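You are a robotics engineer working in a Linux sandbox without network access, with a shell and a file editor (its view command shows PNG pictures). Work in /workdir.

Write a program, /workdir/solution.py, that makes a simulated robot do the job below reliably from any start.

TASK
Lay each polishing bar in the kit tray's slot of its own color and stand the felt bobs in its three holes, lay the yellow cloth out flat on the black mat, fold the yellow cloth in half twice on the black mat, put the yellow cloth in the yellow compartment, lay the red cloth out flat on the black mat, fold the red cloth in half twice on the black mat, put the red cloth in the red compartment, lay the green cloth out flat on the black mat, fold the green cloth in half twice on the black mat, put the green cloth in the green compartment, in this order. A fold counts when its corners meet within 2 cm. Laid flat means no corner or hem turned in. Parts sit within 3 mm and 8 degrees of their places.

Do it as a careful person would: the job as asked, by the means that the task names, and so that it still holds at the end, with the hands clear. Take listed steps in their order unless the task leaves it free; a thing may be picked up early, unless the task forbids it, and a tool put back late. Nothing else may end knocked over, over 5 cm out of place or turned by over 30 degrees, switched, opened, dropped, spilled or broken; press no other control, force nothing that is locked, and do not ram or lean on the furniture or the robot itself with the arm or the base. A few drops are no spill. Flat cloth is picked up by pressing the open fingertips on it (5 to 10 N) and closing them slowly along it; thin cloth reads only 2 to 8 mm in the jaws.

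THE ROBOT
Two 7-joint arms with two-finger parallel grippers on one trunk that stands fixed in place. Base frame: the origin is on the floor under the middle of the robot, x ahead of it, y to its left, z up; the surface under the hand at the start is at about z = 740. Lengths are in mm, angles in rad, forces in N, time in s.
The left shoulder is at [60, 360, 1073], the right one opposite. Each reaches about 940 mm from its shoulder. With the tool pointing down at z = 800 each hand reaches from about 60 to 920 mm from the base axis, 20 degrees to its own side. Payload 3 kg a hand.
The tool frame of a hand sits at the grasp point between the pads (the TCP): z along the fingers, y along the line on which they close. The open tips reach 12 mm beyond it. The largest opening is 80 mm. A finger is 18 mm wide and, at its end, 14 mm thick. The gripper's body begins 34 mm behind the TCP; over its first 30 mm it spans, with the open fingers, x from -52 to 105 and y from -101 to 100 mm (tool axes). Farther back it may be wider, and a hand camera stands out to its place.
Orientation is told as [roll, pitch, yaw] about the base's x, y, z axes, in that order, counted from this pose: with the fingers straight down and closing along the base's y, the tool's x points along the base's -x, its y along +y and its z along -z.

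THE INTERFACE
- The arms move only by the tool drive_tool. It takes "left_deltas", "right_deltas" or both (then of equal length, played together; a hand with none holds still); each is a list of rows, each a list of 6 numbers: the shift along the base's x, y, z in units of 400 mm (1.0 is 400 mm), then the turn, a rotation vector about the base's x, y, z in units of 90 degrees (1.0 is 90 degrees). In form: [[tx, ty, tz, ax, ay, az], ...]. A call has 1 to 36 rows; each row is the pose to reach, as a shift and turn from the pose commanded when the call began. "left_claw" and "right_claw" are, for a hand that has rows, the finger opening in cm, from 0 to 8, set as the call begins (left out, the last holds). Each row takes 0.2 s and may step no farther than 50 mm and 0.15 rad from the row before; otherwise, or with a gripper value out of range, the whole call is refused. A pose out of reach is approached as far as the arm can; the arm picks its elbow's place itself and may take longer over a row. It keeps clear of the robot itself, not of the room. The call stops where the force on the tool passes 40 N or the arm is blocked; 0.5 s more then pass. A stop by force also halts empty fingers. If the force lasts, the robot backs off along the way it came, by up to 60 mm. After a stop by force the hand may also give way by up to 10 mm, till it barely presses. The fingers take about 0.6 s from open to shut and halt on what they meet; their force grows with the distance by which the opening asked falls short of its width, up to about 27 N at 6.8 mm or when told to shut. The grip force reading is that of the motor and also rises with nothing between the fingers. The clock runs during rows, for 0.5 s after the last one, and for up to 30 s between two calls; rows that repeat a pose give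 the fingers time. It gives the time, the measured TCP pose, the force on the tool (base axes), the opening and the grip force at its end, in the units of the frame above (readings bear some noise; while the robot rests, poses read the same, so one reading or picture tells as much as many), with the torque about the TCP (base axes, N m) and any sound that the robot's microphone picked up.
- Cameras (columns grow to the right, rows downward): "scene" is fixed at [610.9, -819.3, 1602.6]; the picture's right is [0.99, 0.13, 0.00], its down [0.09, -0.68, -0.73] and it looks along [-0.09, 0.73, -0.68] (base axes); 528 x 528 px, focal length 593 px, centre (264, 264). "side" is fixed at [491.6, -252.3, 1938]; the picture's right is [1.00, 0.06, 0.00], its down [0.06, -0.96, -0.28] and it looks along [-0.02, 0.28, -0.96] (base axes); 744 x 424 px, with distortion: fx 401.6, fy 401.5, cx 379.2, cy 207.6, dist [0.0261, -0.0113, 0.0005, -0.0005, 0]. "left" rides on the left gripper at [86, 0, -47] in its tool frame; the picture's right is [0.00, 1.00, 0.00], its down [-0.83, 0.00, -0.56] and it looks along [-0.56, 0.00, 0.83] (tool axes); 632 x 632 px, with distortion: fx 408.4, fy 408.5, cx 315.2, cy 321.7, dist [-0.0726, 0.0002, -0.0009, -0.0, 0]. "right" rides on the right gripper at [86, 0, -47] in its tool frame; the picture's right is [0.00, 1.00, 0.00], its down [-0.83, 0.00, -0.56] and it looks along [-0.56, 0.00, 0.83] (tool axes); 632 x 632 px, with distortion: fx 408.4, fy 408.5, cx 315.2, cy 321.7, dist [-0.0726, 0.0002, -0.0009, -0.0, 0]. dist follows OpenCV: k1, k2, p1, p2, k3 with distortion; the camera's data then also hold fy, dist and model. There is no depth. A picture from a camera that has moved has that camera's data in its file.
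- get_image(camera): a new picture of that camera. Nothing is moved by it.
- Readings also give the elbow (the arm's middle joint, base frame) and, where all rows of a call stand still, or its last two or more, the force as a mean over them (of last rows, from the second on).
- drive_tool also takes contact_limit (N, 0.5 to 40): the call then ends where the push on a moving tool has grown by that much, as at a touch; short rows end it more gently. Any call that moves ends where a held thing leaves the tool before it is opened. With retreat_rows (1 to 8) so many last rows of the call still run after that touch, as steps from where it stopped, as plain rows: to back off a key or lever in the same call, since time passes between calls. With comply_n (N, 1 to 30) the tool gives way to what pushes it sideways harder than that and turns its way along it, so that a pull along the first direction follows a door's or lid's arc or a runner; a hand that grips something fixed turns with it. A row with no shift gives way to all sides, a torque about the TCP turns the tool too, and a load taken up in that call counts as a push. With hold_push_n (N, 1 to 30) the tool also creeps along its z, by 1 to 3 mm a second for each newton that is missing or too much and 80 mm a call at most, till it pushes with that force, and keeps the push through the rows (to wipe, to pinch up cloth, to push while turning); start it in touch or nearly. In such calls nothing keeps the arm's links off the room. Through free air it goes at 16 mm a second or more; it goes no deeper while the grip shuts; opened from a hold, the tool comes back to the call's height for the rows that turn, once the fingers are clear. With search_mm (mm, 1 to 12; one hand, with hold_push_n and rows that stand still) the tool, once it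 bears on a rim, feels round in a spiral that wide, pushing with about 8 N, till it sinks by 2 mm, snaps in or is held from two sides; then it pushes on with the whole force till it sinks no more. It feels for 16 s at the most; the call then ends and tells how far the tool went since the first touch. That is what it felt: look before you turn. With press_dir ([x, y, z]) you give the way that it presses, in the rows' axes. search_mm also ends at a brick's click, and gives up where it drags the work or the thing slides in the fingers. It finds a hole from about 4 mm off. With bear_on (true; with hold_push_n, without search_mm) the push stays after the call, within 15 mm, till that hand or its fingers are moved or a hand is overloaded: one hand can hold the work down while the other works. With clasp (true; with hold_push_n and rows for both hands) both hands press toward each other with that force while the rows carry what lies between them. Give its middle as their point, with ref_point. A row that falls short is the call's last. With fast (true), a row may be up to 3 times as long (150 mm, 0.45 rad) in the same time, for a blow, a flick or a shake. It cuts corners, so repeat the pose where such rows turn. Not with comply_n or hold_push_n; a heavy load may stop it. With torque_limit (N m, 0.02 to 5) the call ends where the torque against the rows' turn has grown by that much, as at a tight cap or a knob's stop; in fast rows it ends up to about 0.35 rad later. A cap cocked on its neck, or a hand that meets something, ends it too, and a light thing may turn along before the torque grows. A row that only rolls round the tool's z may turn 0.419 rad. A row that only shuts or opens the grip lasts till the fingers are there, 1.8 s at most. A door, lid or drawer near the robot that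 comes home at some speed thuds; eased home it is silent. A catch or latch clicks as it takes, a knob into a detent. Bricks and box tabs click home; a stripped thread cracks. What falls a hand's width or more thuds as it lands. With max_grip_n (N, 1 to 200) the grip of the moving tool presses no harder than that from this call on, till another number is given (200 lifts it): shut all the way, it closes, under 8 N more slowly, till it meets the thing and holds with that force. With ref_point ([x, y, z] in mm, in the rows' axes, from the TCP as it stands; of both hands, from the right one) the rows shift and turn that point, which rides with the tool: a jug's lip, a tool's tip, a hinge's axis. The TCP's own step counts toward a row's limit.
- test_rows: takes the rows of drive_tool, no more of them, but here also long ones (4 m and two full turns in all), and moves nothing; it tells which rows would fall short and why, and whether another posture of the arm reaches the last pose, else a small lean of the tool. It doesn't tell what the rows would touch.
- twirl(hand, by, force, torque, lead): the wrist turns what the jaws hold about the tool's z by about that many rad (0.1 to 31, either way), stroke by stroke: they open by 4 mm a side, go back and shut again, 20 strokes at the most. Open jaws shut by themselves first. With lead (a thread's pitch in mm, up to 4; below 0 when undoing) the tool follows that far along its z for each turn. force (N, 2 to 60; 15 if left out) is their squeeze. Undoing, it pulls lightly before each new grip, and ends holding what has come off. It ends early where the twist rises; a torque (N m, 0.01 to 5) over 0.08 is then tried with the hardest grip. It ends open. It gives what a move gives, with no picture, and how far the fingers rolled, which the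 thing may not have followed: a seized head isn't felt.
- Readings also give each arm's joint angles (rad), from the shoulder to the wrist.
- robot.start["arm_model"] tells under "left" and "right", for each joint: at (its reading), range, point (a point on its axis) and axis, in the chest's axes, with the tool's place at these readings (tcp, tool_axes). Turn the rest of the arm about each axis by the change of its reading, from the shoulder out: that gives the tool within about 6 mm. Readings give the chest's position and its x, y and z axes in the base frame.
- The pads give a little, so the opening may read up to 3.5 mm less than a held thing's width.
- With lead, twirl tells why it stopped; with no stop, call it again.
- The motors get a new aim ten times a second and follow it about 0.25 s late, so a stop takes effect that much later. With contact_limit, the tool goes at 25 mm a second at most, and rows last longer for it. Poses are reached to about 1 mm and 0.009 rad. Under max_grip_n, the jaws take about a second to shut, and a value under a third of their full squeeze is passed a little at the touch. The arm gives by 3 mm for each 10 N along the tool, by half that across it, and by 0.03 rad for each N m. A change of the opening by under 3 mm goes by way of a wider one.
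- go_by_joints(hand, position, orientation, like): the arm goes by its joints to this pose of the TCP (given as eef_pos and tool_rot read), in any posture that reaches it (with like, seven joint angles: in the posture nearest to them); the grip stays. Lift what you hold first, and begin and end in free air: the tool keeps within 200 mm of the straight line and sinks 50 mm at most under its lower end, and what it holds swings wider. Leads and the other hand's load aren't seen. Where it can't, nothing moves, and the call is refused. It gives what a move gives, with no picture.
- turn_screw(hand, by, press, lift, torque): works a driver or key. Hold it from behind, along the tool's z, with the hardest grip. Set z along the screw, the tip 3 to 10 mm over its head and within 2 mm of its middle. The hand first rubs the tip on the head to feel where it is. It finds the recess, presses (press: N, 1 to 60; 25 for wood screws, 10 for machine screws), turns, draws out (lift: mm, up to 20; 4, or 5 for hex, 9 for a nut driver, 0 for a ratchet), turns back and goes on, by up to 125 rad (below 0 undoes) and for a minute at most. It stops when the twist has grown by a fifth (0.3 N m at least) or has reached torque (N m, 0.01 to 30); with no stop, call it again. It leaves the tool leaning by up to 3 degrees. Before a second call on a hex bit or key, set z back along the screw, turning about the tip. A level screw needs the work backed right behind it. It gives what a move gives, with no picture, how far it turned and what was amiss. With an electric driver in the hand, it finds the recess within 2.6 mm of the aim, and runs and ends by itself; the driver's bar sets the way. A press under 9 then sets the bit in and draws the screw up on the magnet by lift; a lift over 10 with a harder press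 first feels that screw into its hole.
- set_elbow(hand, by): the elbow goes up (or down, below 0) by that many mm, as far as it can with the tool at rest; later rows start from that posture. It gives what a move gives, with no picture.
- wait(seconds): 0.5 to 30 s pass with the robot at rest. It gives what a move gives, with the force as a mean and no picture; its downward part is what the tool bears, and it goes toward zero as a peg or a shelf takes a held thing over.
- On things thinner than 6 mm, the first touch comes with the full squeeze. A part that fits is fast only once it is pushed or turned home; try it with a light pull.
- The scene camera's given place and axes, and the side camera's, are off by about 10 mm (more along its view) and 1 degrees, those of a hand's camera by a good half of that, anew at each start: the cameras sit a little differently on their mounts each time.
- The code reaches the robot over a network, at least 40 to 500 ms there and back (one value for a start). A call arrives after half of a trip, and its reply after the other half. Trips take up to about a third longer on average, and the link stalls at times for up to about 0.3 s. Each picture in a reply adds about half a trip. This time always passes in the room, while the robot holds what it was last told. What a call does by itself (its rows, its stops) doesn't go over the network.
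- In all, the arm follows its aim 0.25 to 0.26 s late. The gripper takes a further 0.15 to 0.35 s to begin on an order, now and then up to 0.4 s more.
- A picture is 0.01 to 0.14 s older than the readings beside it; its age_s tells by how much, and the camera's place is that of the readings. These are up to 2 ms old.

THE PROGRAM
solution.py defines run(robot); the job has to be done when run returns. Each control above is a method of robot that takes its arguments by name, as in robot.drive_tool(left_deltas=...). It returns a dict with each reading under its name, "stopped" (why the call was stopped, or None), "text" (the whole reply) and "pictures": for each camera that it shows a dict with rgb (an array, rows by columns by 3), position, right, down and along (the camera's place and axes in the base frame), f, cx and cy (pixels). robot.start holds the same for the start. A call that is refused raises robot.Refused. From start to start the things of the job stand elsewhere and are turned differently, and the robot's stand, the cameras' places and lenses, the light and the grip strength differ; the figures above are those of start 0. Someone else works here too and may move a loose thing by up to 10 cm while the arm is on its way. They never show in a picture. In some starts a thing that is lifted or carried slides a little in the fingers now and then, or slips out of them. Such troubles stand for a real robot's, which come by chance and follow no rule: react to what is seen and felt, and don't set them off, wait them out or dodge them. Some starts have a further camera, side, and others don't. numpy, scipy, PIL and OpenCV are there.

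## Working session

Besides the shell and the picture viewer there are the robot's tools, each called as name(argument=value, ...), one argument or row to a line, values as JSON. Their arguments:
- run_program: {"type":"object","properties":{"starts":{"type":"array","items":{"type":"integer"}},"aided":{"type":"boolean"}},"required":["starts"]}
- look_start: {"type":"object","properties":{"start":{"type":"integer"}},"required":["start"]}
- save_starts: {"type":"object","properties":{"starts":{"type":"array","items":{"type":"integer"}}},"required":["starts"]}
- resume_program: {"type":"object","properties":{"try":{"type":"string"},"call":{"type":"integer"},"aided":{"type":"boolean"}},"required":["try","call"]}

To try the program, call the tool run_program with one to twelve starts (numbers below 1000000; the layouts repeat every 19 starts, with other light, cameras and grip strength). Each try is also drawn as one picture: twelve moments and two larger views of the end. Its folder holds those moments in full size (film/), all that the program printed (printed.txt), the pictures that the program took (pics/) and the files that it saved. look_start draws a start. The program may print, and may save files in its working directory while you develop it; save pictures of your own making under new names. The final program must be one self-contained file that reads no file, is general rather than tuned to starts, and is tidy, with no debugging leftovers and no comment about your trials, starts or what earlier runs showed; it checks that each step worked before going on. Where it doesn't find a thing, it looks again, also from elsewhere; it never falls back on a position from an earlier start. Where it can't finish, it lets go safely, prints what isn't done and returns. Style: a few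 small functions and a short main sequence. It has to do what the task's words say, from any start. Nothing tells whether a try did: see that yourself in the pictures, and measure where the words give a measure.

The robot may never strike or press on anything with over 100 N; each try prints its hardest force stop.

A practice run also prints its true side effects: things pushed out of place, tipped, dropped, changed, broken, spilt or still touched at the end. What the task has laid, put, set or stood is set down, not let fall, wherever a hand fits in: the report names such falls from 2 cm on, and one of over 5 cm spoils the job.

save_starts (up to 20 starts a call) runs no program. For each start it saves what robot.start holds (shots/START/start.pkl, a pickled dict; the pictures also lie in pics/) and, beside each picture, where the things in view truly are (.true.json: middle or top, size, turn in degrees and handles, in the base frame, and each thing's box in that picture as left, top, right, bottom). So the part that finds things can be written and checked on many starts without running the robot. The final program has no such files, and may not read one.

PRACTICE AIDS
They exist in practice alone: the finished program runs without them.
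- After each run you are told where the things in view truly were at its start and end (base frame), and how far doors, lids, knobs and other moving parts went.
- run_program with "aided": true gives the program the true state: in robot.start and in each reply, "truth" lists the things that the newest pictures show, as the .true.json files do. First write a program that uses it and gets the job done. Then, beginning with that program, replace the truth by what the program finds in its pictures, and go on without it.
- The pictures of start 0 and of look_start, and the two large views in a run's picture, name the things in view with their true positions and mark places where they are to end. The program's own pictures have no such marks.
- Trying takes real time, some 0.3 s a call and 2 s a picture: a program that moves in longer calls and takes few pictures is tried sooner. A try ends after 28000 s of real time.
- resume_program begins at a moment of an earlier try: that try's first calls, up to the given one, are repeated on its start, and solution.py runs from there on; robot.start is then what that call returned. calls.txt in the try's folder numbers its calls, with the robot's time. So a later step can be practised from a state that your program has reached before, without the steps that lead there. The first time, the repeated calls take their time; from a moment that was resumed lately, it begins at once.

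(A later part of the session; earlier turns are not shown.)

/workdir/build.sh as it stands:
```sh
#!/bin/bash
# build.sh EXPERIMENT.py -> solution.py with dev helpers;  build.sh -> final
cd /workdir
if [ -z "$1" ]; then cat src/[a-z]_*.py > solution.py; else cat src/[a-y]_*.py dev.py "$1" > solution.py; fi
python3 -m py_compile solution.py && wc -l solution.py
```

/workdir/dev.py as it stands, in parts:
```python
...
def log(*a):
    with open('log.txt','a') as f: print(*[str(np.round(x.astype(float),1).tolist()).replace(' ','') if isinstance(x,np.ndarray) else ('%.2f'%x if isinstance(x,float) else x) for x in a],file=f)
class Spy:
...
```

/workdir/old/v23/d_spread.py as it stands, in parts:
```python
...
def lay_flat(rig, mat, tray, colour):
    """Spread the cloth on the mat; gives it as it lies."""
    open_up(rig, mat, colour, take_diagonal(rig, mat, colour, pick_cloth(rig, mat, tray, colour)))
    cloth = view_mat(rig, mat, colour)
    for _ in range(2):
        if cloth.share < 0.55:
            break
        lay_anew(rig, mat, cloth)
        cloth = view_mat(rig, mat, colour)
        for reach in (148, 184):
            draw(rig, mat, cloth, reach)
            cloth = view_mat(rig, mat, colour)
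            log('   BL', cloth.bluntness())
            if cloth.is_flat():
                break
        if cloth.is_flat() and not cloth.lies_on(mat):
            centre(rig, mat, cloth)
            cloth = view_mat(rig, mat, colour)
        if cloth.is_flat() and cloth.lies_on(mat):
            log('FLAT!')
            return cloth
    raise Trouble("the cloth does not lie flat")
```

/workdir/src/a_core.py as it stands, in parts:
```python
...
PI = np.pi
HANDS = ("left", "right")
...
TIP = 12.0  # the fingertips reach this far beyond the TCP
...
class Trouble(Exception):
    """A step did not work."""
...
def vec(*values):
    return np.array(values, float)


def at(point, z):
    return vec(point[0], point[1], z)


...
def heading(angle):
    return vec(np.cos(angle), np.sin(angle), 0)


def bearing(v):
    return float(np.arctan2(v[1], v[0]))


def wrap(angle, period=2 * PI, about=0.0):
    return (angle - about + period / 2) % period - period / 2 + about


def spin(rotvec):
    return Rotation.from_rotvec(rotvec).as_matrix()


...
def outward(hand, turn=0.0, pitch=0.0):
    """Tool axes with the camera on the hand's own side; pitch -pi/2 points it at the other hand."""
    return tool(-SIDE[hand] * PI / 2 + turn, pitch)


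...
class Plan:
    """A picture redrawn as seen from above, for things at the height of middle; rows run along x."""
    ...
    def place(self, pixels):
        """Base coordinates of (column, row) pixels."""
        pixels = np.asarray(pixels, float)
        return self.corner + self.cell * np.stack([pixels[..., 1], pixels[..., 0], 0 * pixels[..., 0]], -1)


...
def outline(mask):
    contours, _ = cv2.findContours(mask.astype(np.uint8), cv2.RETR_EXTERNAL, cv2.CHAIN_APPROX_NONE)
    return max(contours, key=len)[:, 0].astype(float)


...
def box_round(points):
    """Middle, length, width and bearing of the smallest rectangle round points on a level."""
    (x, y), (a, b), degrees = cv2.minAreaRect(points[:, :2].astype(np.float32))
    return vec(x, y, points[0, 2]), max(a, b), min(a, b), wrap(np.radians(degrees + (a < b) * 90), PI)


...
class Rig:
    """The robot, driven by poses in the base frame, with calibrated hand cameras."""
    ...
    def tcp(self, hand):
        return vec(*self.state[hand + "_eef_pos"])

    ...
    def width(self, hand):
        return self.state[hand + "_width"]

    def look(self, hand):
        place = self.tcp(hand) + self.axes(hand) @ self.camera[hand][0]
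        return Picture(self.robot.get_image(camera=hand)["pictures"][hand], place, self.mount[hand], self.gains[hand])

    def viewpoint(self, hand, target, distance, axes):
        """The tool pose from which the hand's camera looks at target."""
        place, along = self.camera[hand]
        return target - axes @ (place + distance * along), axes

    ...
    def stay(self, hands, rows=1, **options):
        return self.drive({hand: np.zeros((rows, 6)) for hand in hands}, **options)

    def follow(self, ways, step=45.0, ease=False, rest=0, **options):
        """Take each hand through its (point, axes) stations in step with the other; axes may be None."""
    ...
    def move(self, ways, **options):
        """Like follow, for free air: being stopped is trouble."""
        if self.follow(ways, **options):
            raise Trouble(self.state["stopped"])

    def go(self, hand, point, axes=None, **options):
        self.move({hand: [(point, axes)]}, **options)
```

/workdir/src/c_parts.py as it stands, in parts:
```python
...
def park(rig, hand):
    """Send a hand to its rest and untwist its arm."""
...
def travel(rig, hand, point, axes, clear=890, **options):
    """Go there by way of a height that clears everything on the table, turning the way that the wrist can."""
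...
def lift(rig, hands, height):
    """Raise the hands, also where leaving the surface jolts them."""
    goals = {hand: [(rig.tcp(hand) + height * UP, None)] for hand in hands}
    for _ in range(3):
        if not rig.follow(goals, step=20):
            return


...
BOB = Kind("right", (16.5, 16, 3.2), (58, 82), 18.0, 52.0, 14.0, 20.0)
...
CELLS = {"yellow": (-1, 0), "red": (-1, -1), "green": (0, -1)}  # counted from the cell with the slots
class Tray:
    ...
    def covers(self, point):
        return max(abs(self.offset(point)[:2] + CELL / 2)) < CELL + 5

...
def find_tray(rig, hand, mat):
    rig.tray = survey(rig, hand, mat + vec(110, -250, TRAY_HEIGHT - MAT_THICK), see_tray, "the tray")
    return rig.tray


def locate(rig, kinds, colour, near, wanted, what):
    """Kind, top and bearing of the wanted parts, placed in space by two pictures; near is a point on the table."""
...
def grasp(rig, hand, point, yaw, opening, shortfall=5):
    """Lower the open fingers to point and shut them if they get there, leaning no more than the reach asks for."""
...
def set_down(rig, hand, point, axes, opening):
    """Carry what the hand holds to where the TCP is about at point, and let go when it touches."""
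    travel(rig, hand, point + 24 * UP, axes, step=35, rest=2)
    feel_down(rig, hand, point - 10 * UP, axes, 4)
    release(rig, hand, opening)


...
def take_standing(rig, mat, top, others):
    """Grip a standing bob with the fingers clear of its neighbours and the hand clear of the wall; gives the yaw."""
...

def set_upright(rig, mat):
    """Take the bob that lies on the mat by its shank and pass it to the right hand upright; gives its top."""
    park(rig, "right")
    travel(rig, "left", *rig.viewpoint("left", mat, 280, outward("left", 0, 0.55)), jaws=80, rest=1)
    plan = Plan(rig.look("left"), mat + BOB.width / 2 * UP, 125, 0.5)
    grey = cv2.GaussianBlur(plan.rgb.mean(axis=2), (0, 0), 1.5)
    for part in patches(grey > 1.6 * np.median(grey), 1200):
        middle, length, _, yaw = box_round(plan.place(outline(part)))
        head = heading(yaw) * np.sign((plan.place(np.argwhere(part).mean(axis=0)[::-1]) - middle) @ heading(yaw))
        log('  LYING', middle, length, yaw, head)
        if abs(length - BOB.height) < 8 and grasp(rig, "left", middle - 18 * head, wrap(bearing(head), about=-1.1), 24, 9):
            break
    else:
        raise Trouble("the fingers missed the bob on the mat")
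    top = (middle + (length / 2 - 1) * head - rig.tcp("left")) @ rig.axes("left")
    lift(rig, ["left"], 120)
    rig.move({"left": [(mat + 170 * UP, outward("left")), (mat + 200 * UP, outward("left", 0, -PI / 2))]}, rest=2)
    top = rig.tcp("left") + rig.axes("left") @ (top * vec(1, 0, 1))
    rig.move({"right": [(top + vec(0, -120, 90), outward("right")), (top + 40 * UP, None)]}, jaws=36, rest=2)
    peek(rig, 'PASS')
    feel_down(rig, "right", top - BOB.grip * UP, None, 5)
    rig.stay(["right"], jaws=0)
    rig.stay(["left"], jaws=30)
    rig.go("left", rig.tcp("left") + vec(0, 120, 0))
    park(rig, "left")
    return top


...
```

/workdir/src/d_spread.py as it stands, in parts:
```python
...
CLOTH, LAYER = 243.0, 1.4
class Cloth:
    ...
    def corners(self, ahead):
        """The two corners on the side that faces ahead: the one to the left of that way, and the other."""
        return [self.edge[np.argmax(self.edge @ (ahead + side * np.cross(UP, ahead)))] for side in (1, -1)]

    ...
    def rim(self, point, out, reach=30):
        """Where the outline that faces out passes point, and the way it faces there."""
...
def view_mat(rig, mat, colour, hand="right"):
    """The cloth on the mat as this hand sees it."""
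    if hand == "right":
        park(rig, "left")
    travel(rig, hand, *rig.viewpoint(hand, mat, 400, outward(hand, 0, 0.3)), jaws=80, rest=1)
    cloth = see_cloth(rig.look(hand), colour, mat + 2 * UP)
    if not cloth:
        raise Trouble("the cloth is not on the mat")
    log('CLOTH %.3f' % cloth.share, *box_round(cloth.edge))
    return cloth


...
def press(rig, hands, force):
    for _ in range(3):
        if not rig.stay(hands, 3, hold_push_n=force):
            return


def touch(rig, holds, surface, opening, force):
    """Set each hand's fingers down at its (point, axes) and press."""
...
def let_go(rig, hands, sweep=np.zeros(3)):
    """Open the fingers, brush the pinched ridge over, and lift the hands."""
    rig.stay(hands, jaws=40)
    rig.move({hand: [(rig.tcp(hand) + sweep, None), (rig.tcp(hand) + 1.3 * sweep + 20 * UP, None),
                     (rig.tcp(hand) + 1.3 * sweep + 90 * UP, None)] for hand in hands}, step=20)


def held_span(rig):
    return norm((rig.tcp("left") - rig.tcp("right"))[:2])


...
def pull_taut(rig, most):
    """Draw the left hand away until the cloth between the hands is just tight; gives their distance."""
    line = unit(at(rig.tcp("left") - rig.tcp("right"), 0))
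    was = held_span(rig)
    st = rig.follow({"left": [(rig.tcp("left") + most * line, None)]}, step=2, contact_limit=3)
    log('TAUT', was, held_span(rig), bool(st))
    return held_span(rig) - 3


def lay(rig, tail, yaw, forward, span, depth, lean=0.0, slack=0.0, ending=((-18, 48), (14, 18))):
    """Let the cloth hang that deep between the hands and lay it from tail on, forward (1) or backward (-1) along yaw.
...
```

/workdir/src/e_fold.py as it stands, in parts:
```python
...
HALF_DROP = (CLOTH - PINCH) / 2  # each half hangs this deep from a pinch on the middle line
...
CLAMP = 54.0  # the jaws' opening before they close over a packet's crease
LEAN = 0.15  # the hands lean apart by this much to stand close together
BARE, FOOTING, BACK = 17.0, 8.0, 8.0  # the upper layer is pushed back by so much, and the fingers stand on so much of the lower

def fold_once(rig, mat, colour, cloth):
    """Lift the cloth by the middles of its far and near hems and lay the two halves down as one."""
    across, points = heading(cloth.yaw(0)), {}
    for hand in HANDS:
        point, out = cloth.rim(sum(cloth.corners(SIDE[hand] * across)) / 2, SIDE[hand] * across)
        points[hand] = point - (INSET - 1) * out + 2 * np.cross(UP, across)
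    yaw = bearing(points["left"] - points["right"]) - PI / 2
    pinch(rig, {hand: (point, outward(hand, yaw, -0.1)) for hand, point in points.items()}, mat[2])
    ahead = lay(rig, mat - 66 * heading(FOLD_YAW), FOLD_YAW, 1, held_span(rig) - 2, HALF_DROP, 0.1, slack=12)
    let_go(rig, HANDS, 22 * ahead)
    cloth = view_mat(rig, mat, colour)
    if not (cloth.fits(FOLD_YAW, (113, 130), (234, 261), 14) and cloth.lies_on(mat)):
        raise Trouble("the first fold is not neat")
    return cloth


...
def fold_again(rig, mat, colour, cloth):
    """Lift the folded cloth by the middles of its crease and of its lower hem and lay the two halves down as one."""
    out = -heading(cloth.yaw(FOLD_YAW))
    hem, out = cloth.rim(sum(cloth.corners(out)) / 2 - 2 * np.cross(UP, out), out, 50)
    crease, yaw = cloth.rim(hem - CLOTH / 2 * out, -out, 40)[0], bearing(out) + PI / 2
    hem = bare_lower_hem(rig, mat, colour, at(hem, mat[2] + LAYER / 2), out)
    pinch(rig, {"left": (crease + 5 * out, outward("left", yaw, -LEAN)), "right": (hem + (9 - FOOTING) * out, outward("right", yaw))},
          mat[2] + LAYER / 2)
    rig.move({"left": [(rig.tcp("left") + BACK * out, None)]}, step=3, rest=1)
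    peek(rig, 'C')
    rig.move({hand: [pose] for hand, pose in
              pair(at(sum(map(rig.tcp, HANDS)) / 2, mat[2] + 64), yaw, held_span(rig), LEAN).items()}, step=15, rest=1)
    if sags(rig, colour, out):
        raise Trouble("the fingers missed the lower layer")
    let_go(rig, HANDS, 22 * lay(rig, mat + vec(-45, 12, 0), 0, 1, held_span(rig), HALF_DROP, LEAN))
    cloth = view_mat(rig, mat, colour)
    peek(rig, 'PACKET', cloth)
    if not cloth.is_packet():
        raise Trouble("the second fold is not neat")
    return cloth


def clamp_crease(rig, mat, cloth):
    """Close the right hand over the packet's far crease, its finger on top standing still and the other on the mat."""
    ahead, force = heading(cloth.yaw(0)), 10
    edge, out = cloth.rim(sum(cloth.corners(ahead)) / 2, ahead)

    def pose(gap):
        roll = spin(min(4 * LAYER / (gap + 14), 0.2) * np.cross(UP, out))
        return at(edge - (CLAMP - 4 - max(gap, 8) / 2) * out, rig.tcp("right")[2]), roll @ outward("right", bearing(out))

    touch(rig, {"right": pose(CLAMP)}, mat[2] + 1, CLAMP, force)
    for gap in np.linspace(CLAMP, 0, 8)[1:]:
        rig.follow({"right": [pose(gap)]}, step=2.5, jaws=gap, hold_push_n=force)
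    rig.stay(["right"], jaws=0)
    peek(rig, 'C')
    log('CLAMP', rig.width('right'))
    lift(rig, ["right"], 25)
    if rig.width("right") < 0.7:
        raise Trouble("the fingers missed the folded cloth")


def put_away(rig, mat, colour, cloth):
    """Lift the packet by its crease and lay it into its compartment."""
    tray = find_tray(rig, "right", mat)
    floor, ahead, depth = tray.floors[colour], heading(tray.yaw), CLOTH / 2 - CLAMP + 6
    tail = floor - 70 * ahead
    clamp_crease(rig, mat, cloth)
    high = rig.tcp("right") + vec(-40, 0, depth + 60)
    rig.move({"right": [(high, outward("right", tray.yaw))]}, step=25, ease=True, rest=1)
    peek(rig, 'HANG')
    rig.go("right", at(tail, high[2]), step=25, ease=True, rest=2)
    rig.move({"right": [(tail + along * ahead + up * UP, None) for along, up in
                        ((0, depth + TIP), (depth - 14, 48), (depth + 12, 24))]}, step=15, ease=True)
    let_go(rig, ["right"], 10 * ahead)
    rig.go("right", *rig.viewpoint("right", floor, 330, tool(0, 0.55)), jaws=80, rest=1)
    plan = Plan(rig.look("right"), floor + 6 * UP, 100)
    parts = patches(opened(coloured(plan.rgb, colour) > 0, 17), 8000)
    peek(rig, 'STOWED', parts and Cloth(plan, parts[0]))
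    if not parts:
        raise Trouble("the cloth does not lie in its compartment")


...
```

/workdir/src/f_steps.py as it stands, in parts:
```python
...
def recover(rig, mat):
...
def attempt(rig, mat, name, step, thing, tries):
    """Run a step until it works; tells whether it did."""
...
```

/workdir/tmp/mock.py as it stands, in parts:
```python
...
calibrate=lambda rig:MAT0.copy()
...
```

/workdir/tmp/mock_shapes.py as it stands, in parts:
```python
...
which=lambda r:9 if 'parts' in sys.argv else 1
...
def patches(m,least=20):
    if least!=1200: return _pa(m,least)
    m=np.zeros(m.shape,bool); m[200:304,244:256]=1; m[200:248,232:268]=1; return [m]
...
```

```bash
cd /workdir; mkdir -p old/v24 && cp src/*.py old/v24/; python3 - <<'E'
import re
def sub(f,a,b):
    s=open(f).read(); assert s.count(a)==1,(f,a,s.count(a)); open(f,'w').write(s.replace(a,b))
C='src/c_parts.py'; D='src/d_spread.py'; F='src/e_fold.py'
# bob on its head
sub(C,'''def set_upright(rig, mat):
    """Take the bob that lies on the mat by its shank and pass it to the right hand upright; gives its top."""
    park(rig, "right")
    travel(rig, "left", *rig.viewpoint("left", mat, 280, outward("left", 0, 0.55)), jaws=80, rest=1)
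    plan = Plan(rig.look("left"), mat + BOB.width / 2 * UP, 125, 0.5)
    grey = cv2.GaussianBlur(plan.rgb.mean(axis=2), (0, 0), 1.5)
    for part in patches(grey > 1.6 * np.median(grey), 1200):
        middle, length, _, yaw = box_round(plan.place(outline(part)))
        head = heading(yaw) * np.sign((plan.place(np.argwhere(part).mean(axis=0)[::-1]) - middle) @ heading(yaw))
        log('  LYING', middle, length, yaw, head)
        if abs(length - BOB.height) < 8 and grasp(rig, "left", middle - 18 * head, wrap(bearing(head), about=-1.1), 24, 9):
            break
    else:
        raise Trouble("the fingers missed the bob on the mat")
''','''def lying_bob(rig, mat):
    """Middle, length and head's direction of the bob on the mat; one that stands on its head is tipped over first."""
    for _ in range(3):
        travel(rig, "left", *rig.viewpoint("left", mat, 280, outward("left", 0, 0.55)), jaws=80, rest=1)
        plan = Plan(rig.look("left"), mat + BOB.width / 2 * UP, 125, 0.5)
        grey = cv2.GaussianBlur(plan.rgb.mean(axis=2), (0, 0), 1.5)
        for part in patches(grey > 1.6 * np.median(grey), 600)[:1]:
            middle, length, _, yaw = box_round(plan.place(outline(part)))
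            heavy = plan.place(np.argwhere(part).mean(axis=0)[::-1]) - middle
            log('  LYING', middle, length, yaw, heavy)
            if abs(length - BOB.height) < 8:
                return middle, length, heading(yaw) * np.sign(heavy @ heading(yaw))
            shank = at(middle, mat[2] + TIP + 34)
            travel(rig, "left", shank + vec(0, 30, 0), outward("left"), jaws=0, rest=1)
            rig.go("left", shank - vec(0, 20, 0), step=5)
    raise Trouble("no bob lies on the mat")


def set_upright(rig, mat):
    """Take the bob that lies on the mat by its shank and pass it to the right hand upright; gives its top."""
    park(rig, "right")
    middle, length, head = lying_bob(rig, mat)
    if not grasp(rig, "left", middle - 18 * head, wrap(bearing(head), about=-1.1), 24, 9):
        raise Trouble("the fingers missed the bob on the mat")
''')
sub(D,'''    if hand == "right":
        park(rig, "left")
''','''    if hand == "right":
        park(rig, "left")
    if abs(rig.state[hand + "_joint angles"][2]) > 0.75:
        park(rig, hand)
''')
sub(D,'''    for _ in range(3):
        if cloth.share < 0.55:''','''    for _ in range(2):
        if cloth.share < 0.55:''')
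sub(D,'''    was = held_span(rig)
    st = rig.follow({"left": [(rig.tcp("left") + most * line, None)]}, step=2, contact_limit=3)
    log('TAUT', was, held_span(rig), bool(st))
''','''    rig.follow({"left": [(rig.tcp("left") + most * line, None)]}, step=2, contact_limit=3)
''')
sub(F,'(234, 261), 14)','(234, 261), 18)')
sub(F,'BARE, FOOTING, BACK = 17.0, 8.0, 8.0','BARE, FOOTING = 17.0, 8.0')
sub(F,'''    rig.move({"left": [(rig.tcp("left") + BACK * out, None)]}, step=3, rest=1)
    peek(rig, 'C')
''','')
sub(F,'''    let_go(rig, HANDS, 22 * lay(rig, mat + vec(-45, 12, 0), 0, 1, held_span(rig), HALF_DROP, LEAN))
''','''    ahead = lay(rig, mat + vec(-45 - 2 * DRAG / 3, 12, 0), 0, 1, held_span(rig) + 1, HALF_DROP, LEAN, slack=TAUT,
                ending=((-18, 48), (14, 21), (14 + DRAG, 21)))
    let_go(rig, HANDS, 22 * ahead)
''')
sub(F,'''    ahead, force = heading(cloth.yaw(0)), 10
    edge, out = cloth.rim(sum(cloth.corners(ahead)) / 2, ahead)

    def pose(gap):
        roll = spin(min(4 * LAYER / (gap + 14), 0.2) * np.cross(UP, out))
        return at(edge - (CLAMP - 4 - max(gap, 8) / 2) * out, rig.tcp("right")[2]), roll @ outward("right", bearing(out))

    touch(rig, {"right": pose(CLAMP)}, mat[2] + 1, CLAMP, force)
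''','''    ahead, force, thickness = heading(cloth.yaw(0)), 10, 2.6
    edge, out = cloth.rim(sum(cloth.corners(ahead)) / 2, ahead)

    def pose(gap):
        roll = spin(thickness / (max(gap, 8) + 14) * np.cross(UP, out))
        return at(edge - (CLAMP - 4 - max(gap, 8) / 2) * out, rig.tcp("right")[2]), roll @ outward("right", bearing(out))

    touch(rig, {"right": pose(CLAMP)}, mat[2] + 1, CLAMP, force)
    for _ in range(4):
        lever = 1000 * np.cross(UP, rig.state["right_ft_torque"]) @ out / force
        log('LEVER', thickness, lever, rig.tcp('right')[2])
        if abs(lever + 6) < 14:
            break
        thickness -= (lever + 6) / 45
        rig.follow({"right": [pose(CLAMP)]}, rest=3, hold_push_n=force)
''')
sub(F,'tail = floor - 70 * ahead','tail = floor - 60 * ahead')
E
python3 -c "
import numpy as np
UP=np.array([0,0,1.]);out=np.array([1.,0,0]);T=np.array([.1,-.3,0]); print(-T@np.cross(UP,out), np.cross(UP,T)@out)"
cat > exp/e15.py <<'E'
class Stop(BaseException): pass
CAP=800; TAUT=0; DRAG=0
_dt=Spy.drive_tool
def _dt2(s,**kw):
    if s.last['t']>CAP: raise Stop()
    return _dt(s,**kw)
Spy.drive_tool=_dt2
def two(rig,mid):
    for d,t in ((vec(-40,-40,0),-PI/4),(vec(-45,30,0),-PI/2-.2)):
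        rig.go('right',*rig.viewpoint('right',mid+d,200,outward('right',t,0.1)),jaws=80,rest=1); rig.look('right')
_peek=peek
def peek(rig,tag,x=None):
    if tag in('C',): rig.look('right')
    elif tag=='HANG': log('HANGW',rig.width('right')); rig.look('right')
    elif tag=='STOWED':
        if x: log('STOWED %.3f'%x.share,*box_round(x.edge)); two(rig,x.middle)
    elif tag=='PACKET': two(rig,x.middle)
def headstand(rig,mat):
    bobs=locate(rig,[BOB],'white',at(mat+vec(270,-240,0),mat[2]-3),lambda k,t:t[2]>mat[2]+45 and not rig.tray.covers(t),'bob')
    _,top,_=bobs[0]; take_standing(rig,mat,top,[b[1] for b in bobs[1:]]); lift(rig,['right'],100)
    p=mat+220*UP
    rig.move({'right':[(p+vec(0,-60,0),outward('right')),(p,outward('right',0,-PI/2))],'left':[(p+vec(0,200,0),outward('left')),(p+vec(0,120,0),outward('left',0,-PI/2))]},rest=2)
    rig.go('left',rig.tcp('right')+vec(0,31,0),jaws=30,step=15,rest=2); rig.stay(['left'],jaws=0); rig.stay(['right'],jaws=40)
    rig.go('right',rig.tcp('right')+vec(0,-120,0)); park(rig,'right')
    set_down(rig,'left',mat+vec(30,-40,45),outward('left'),30)
def run(robot):
    global TAUT,DRAG,CLAMP
    robot=Spy(robot); rig=Rig(robot); w=which(robot); log('layout',w)
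    try:
        mat=calibrate(rig); log('mat',mat); n=w
        find_tray(rig,'right',mat)
        if w in(9,):
            try: headstand(rig,mat)
            except Trouble as e: log('HS',str(e)); recover(rig,mat)
            for k in range(3): log('DONE',k,attempt(rig,mat,k,stand_bob,k,4))
        for c in (('red','green') if w in(5,8,13) else ('green','red') if w in(17,15,0,2) else CELLS):
            for k in range(4):
                if rig.state['t']>CAP-230: raise Stop()
                TAUT,DRAG=((0,0),(8,30),(8,0),(0,30))[n%4]; CLAMP=(54,42)[(n//4+n)%2]; n+=1
                log('VARIANT',c,TAUT,DRAG,CLAMP)
                ok=attempt(rig,mat,c,pack_cloth,c,1)
                if ok: break
            log('DONE',c,ok)
            if not ok: break
    except Stop: log('CAP')
    except Exception: log(traceback.format_exc())
E
./build.sh exp/e15.py; cat tmp/mock_shapes.py; ./py tmp/mock.py; grep -n -i "error\|Traceback\|TROUBLE" /tmp/mock/log.txt | head; grep -n "fold_again\|put_away\|LEVER" /tmp/mock/log.txt | cut -c1-190 | head -70
```

```text
0.3 0.3
1365 solution.py
def shape_in(name,shape,w=2.):
    f=globals()[name]
    def g(rig,*a,**k):
        rig.robot._r.w=w; L=globals()['let_go']
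        def lg(*a,**k): L(*a,**k); SH[0]=shape()
        globals()['let_go']=lg
        try: return f(rig,*a,**k)
        finally: globals()['let_go']=L
    g.__name__=name; globals()[name]=g
shape_in('lay_flat',lambda:(0.1,243,243)); shape_in('fold_once',lambda:(FOLD_YAW,126,243)); shape_in('fold_again',lambda:(0,123,126)); shape_in('put_away',lambda:(0,123,126),6.)
coloured=lambda rgb,c:np.ones(rgb.shape[:2])
which=lambda r:9 if 'parts' in sys.argv else 1
CAP=1e9
_pa=patches
def patches(m,least=20):
    if least!=1200: return _pa(m,least)
    m=np.zeros(m.shape,bool); m[200:304,244:256]=1; m[200:248,232:268]=1; return [m]
_sags=sags
sags=lambda *a:_sags(*a) and False
NV=[0]
def lies_on(s,m): NV[0]+=1; return NV[0]>1
Cloth.lies_on=lies_on
yellow: done
red: done
green: done
144:t234 fold_again/bare_lower_hem/close_view/travel n9 r[434.1,86.9,843.1] F[0,0,0] w48.0 g0  r[0.0,-0.15,0.79]
145:  pic 10 right fold_again/bare_lower_hem/close_view
146:t235 fold_again/bare_lower_hem/touch/travel n2 r[449.6,102.5,826.8] F[0,0,0] w60.0 g0  r[0.0,0.0,0.79]
147:t237 fold_again/bare_lower_hem/touch n3 r[449.6,102.5,766.8] F[0,0,0] w60.0 g0  r[0.0,0.0,0.79]
148:t238 fold_again/bare_lower_hem/touch n3 r[449.6,102.5,759.8] F[0,0,0] w60.0 g0  r[0.0,0.0,0.79]
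149:t240 fold_again/bare_lower_hem/touch n3 r[449.6,102.5,756.3] F[0,0,0] w60.0 g0  r[0.0,0.0,0.79]
150:t241 fold_again/bare_lower_hem/touch/press n3 r[449.6,102.5,756.3] F[0,0,0] w60.0 g0 T[1,-1]  r[0.0,0.0,0.79]
151:t243 fold_again/bare_lower_hem/slide n6 r[461.7,114.5,756.3] F[0,0,0] w60.0 g0 T[1,-1]  r[0.0,0.0,0.79]
152:t244 fold_again/bare_lower_hem/lift n1 r[461.7,114.5,776.3] F[0,0,0] w60.0 g0  r[0.0,0.0,0.79]
153:t246 fold_again/bare_lower_hem/close_view/travel n5 r[434.1,86.9,843.1] F[0,0,0] w48.0 g0  r[0.0,-0.15,0.79]
154:  pic 11 right fold_again/bare_lower_hem/close_view
156:t247 fold_again/pinch/touch/travel n2 r[433.4,86.2,826.1] F[0,0,0] w48.0 g0  r[0.0,0.0,0.79]
157:t249 fold_again/pinch/touch/travel n8 l[519.6,172.4,827.3] F[0,1,-1] w48.0 g0  l[0.0,-0.15,-2.36]
158:t251 fold_again/pinch/touch n3 l[519.6,172.4,767.3] F[0,1,-1] w48.0 g0 r[433.4,86.2,766.1] F[0,0,0] w48.0 g0  l[0.0,-0.15,-2.36] r[0.0,0.0,0.79]
159:t252 fold_again/pinch/touch n3 l[519.6,172.4,760.3] F[0,1,-1] w48.0 g0 r[433.4,86.2,759.1] F[0,0,0] w48.0 g0  l[0.0,-0.15,-2.36] r[0.0,0.0,0.79]
160:t254 fold_again/pinch/touch n3 l[519.6,172.4,756.8] F[0,1,-1] w48.0 g0 r[433.4,86.2,755.6] F[0,0,0] w48.0 g0  l[0.0,-0.15,-2.36] r[0.0,0.0,0.79]
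161:t255 fold_again/pinch/touch/press n3 l[519.6,172.4,756.8] F[0,1,-1] w48.0 g0 T[-1,-1] r[433.4,86.2,755.6] F[0,0,0] w48.0 g0 T[1,-1]  l[-0.0,-0.15,-2.36] r[0.0,0.0,0.79]
162:t256 fold_again/pinch n1 l[519.6,172.4,756.8] F[0,1,-1] w2.0 g0 T[-1,-1] r[433.4,86.2,755.6] F[0,0,0] w2.0 g0 T[1,-1]  l[-0.0,-0.15,-2.36] r[0.0,0.0,0.79]
163:t257 fold_again/pinch/lift n1 l[519.6,172.4,766.8] F[0,1,-1] w2.0 g0 r[433.4,86.2,765.6] F[0,0,0] w2.0 g0  l[-0.0,-0.15,-2.36] r[0.0,0.0,0.79]
165:t259 fold_again n4 l[519.6,172.4,806.4] F[0,1,-1] w2.0 g0 r[433.4,86.2,806.4] F[0,0,0] w2.0 g0  l[0.0,-0.15,-2.36] r[0.0,-0.15,0.79]
166:  pic 12 right fold_again/sags
168:t262 fold_again/lay/hang n13 l[400.0,203.4,914.9] F[0,1,-1] w2.0 g0 r[400.0,80.6,914.9] F[0,0,0] w2.0 g0  l[0.0,-0.15,-1.57] r[0.0,-0.15,1.57]
169:t264 fold_again/lay/pull_taut n4 l[400.0,211.4,914.9] F[0,1,-1] w2.0 g0 touch l[0.0,-0.15,-1.57]
170:t268 fold_again/lay n16 l[556.5,205.9,763.4] F[0,1,-1] w2.0 g0 r[556.5,78.1,763.4] F[0,0,0] w2.0 g0  l[0.0,-0.15,-1.57] r[0.0,-0.15,1.57]
171:t269 fold_again/let_go n1 l[556.5,205.9,763.4] F[0,1,-1] w40.0 g0 r[556.5,78.1,763.4] F[0,0,0] w40.0 g0  l[0.0,-0.15,-1.57] r[0.0,-0.15,1.57]
172:t271 fold_again/let_go n6 l[585.1,205.9,853.4] F[0,1,-1] w40.0 g0 r[585.1,78.1,853.4] F[0,0,0] w40.0 g0  l[0.0,-0.15,-1.57] r[0.0,-0.15,1.57]
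173:t273 fold_again/view_mat/park n9 l[430.0,430.0,1060.0] F[0,1,-1] w40.0 g0  l[0.0,0.0,-1.57]
174:t275 fold_again/view_mat/travel n7 r[478.9,81.8,1054.7] F[0,0,0] w80.0 g0  r[-0.0,0.3,1.57]
175:  pic 13 right fold_again/view_mat
177:t278 fold_again/peek/two n7 r[429.4,80.5,864.9] F[0,0,0] w80.0 g0  r[-0.0,0.1,0.79]
178:  pic 14 right fold_again/peek/two
179:t280 fold_again/peek/two n9 r[421.2,163.5,864.9] F[0,0,0] w80.0 g0  r[-0.0,0.1,-0.2]
180:  pic 15 right fold_again/peek/two
182:t283 put_away/find_tray/survey/travel n10 r[555.7,-119.0,1067.6] F[0,0,0] w80.0 g0  r[-0.0,0.33,0.0]
183:  pic 16 right put_away/find_tray/survey
184:t286 put_away/clamp_crease/touch/travel n12 r[524.0,130.0,828.0] F[0,0,0] w42.0 g0  r[0.05,0.0,1.57]
185:t288 put_away/clamp_crease/touch n3 r[524.0,130.0,768.0] F[0,0,0] w42.0 g0  r[0.05,0.0,1.57]
186:t289 put_away/clamp_crease/touch n3 r[524.0,130.0,761.0] F[0,0,0] w42.0 g0  r[0.05,0.0,1.57]
187:t290 put_away/clamp_crease/touch n3 r[524.0,130.0,757.5] F[0,0,0] w42.0 g0  r[0.05,0.0,1.57]
188:t292 put_away/clamp_crease/touch/press n3 r[524.0,130.0,757.5] F[0,0,0] w42.0 g0 T[1,0]  r[0.05,0.0,1.57]
189:LEVER 2.60 1.00 757.51
190:t293 put_away/clamp_crease n2 r[521.0,130.0,757.5] F[0,0,0] w36.0 g0 T[1,0]  r[0.05,0.0,1.57]
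191:t294 put_away/clamp_crease n2 r[518.0,130.0,757.5] F[0,0,0] w30.0 g0 T[1,0]  r[0.06,0.0,1.57]
192:t295 put_away/clamp_crease n2 r[515.0,130.0,757.5] F[0,0,0] w24.0 g0 T[1,0]  r[0.07,0.0,1.57]
193:t297 put_away/clamp_crease n2 r[512.0,130.0,757.5] F[0,0,0] w18.0 g0 T[1,0]  r[0.08,0.0,1.57]
194:t298 put_away/clamp_crease n2 r[509.0,130.0,757.5] F[0,0,0] w12.0 g0 T[1,0]  r[0.1,0.0,1.57]
195:t299 put_away/clamp_crease n1 r[507.0,130.0,757.5] F[0,0,0] w6.0 g0 T[1,0]  r[0.12,0.0,1.57]
196:t300 put_away/clamp_crease n1 r[507.0,130.0,757.5] F[0,0,0] w6.0 g0 T[1,0]  r[0.12,0.0,1.57]
197:t301 put_away/clamp_crease n1 r[507.0,130.0,757.5] F[0,0,0] w6.0 g0  r[0.12,0.0,1.57]
198:  pic 17 right put_away/clamp_crease/peek
200:t302 put_away/clamp_crease/lift n2 r[507.0,130.0,782.5] F[0,0,0] w6.0 g0  r[0.12,0.0,1.57]
201:t305 put_away n12 r[467.0,130.0,928.0] F[0,0,0] w6.0 g0  r[0.0,0.0,1.57]
203:  pic 18 right put_away/peek
204:t309 put_away n17 r[367.0,-122.0,928.0] F[0,0,0] w6.0 g0  r[0.0,0.0,1.57]
205:t314 put_away n18 r[464.5,-122.0,770.0] F[0,0,0] w6.0 g0  r[0.0,0.0,1.57]
206:t315 put_away/let_go n1 r[464.5,-122.0,770.0] F[0,0,0] w40.0 g0  r[0.0,0.0,1.57]
207:t317 put_away/let_go n6 r[477.5,-122.0,860.0] F[0,0,0] w40.0 g0  r[0.0,0.0,1.57]
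208:t320 put_away n13 r[460.7,-121.0,990.6] F[0,0,0] w80.0 g0  r[0.0,0.55,0.0]
209:  pic 19 right put_away
211:t323 put_away/peek/two n8 r[375.9,-172.0,872.5] F[0,0,0] w80.0 g0  r[-0.0,0.1,0.79]
212:  pic 20 right put_away/peek/two
213:t325 put_away/peek/two n9 r[367.7,-89.0,872.5] F[0,0,0] w80.0 g0  r[-0.0,0.1,-0.2]
214:  pic 21 right put_away/peek/two
320:t502 fold_again/bare_lower_hem/close_view/travel n9 r[434.1,86.9,843.1] F[0,0,0] w48.0 g0  r[0.0,-0.15,0.79]
321:  pic 28 right fold_again/bare_lower_hem/close_view
322:t503 fold_again/bare_lower_hem/touch/travel n2 r[449.6,102.5,826.8] F[0,0,0] w60.0 g0  r[0.0,0.0,0.79]
323:t504 fold_again/bare_lower_hem/touch n3 r[449.6,102.5,766.8] F[0,0,0] w60.0 g0  r[0.0,0.0,0.79]
324:t506 fold_again/bare_lower_hem/touch n3 r[449.6,102.5,759.8] F[0,0,0] w60.0 g0  r[0.0,0.0,0.79]
325:t507 fold_again/bare_lower_hem/touch n3 r[449.6,102.5,756.3] F[0,0,0] w60.0 g0  r[0.0,0.0,0.79]
326:t508 fold_again/bare_lower_hem/touch/press n3 r[449.6,102.5,756.3] F[0,0,0] w60.0 g0 T[1,-1]  r[0.0,0.0,0.79]solution.py:1325: UserWarning: Gimbal lock detected. Setting third angle to zero since it is not possible to uniquely determine all angles.
```

```bash
cd /workdir; sed -i 's/least!=1200/least!=600/' tmp/mock_shapes.py; sed -i 's/w in(5,8,13)/w in(5,8,10)/' exp/e15.py; ./build.sh exp/e15.py; ./py tmp/mock.py parts 2>&1 | tail -8; grep -n -i "error\|Traceback\|TROUBLE\|HS " /tmp/mock/log.txt | head; grep -n "headstand\|lying" /tmp/mock/log.txt | cut -c1-170 | head -30
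```

```text
1365 solution.py
solution.py:1325: UserWarning: Gimbal lock detected. Setting third angle to zero since it is not possible to uniquely determine all angles.
0: done
1: done
2: done
yellow: done
red: done
green: done
6:t8 headstand/survey/travel n4 r[650.2,-109.0,1018.3] F[0,0,0] w80.1 g0  r[0.0,0.1,0.0]
7:  pic 2 right headstand/survey
8:t10 headstand/take_standing/grasp/travel n8 r[760.0,-100.0,819.4] F[0,0,0] w26.0 g0  r[0.0,0.0,0.0]
9:t13 headstand/take_standing/grasp/feel_down n8 r[760.0,-100.0,783.4] F[0,0,0] w26.0 g0 touch r[0.0,0.0,0.0]
10:t14 headstand/take_standing/grasp n1 r[760.0,-100.0,784.4] F[0,0,0] w16.5 g0  r[0.0,0.0,0.0]
11:t16 headstand/lift n5 r[760.0,-100.0,884.4] F[0,0,0] w16.5 g0  r[0.0,0.0,0.0]
12:t21 headstand n25 l[480.0,250.0,962.4] F[0,1,-1] w80.2 g0 r[480.0,130.0,962.4] F[0,0,0] w16.5 g0  l[-1.57,-1.57,0.0] r[1.57,-1.57,0.0]
13:t24 headstand n8 l[480.0,161.0,962.4] F[0,1,-1] w30.0 g0  l[-1.57,-1.57,0.0]
14:t25 headstand n1 l[480.0,161.0,962.4] F[0,1,-1] w16.5 g0  l[-1.57,-1.57,0.0]
15:t26 headstand n1 r[480.0,130.0,962.4] F[0,0,0] w40.0 g0  r[1.57,-1.57,0.0]
16:t27 headstand n3 r[480.0,10.0,962.4] F[0,0,0] w40.0 g0  r[1.57,-1.57,0.0]
17:t30 headstand/park n12 r[430.0,-430.0,1060.0] F[0,0,0] w40.0 g0  r[0.0,-0.0,1.57]
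18:t34 headstand/set_down/travel n16 l[510.0,90.0,811.4] F[0,1,-1] w16.5 g0  l[0.0,-0.0,-1.57]
19:t37 headstand/set_down/feel_down n7 l[510.0,90.0,777.4] F[0,1,-1] w16.5 g0 touch l[0.0,0.0,-1.57]
20:t38 headstand/set_down/release n1 l[510.0,90.0,777.4] F[0,1,-1] w30.0 g0  l[0.0,0.0,-1.57]
21:t39 headstand/set_down/release/lift n4 l[510.0,90.0,847.4] F[0,1,-1] w30.0 g0  l[0.0,0.0,-1.57]
57:t95 stand_bob/set_upright/lying_bob/travel n9 l[480.5,95.3,937.9] F[0,1,-1] w80.0 g0  l[-0.0,0.55,-1.57]
58:  pic 9 left stand_bob/set_upright/lying_bob
```

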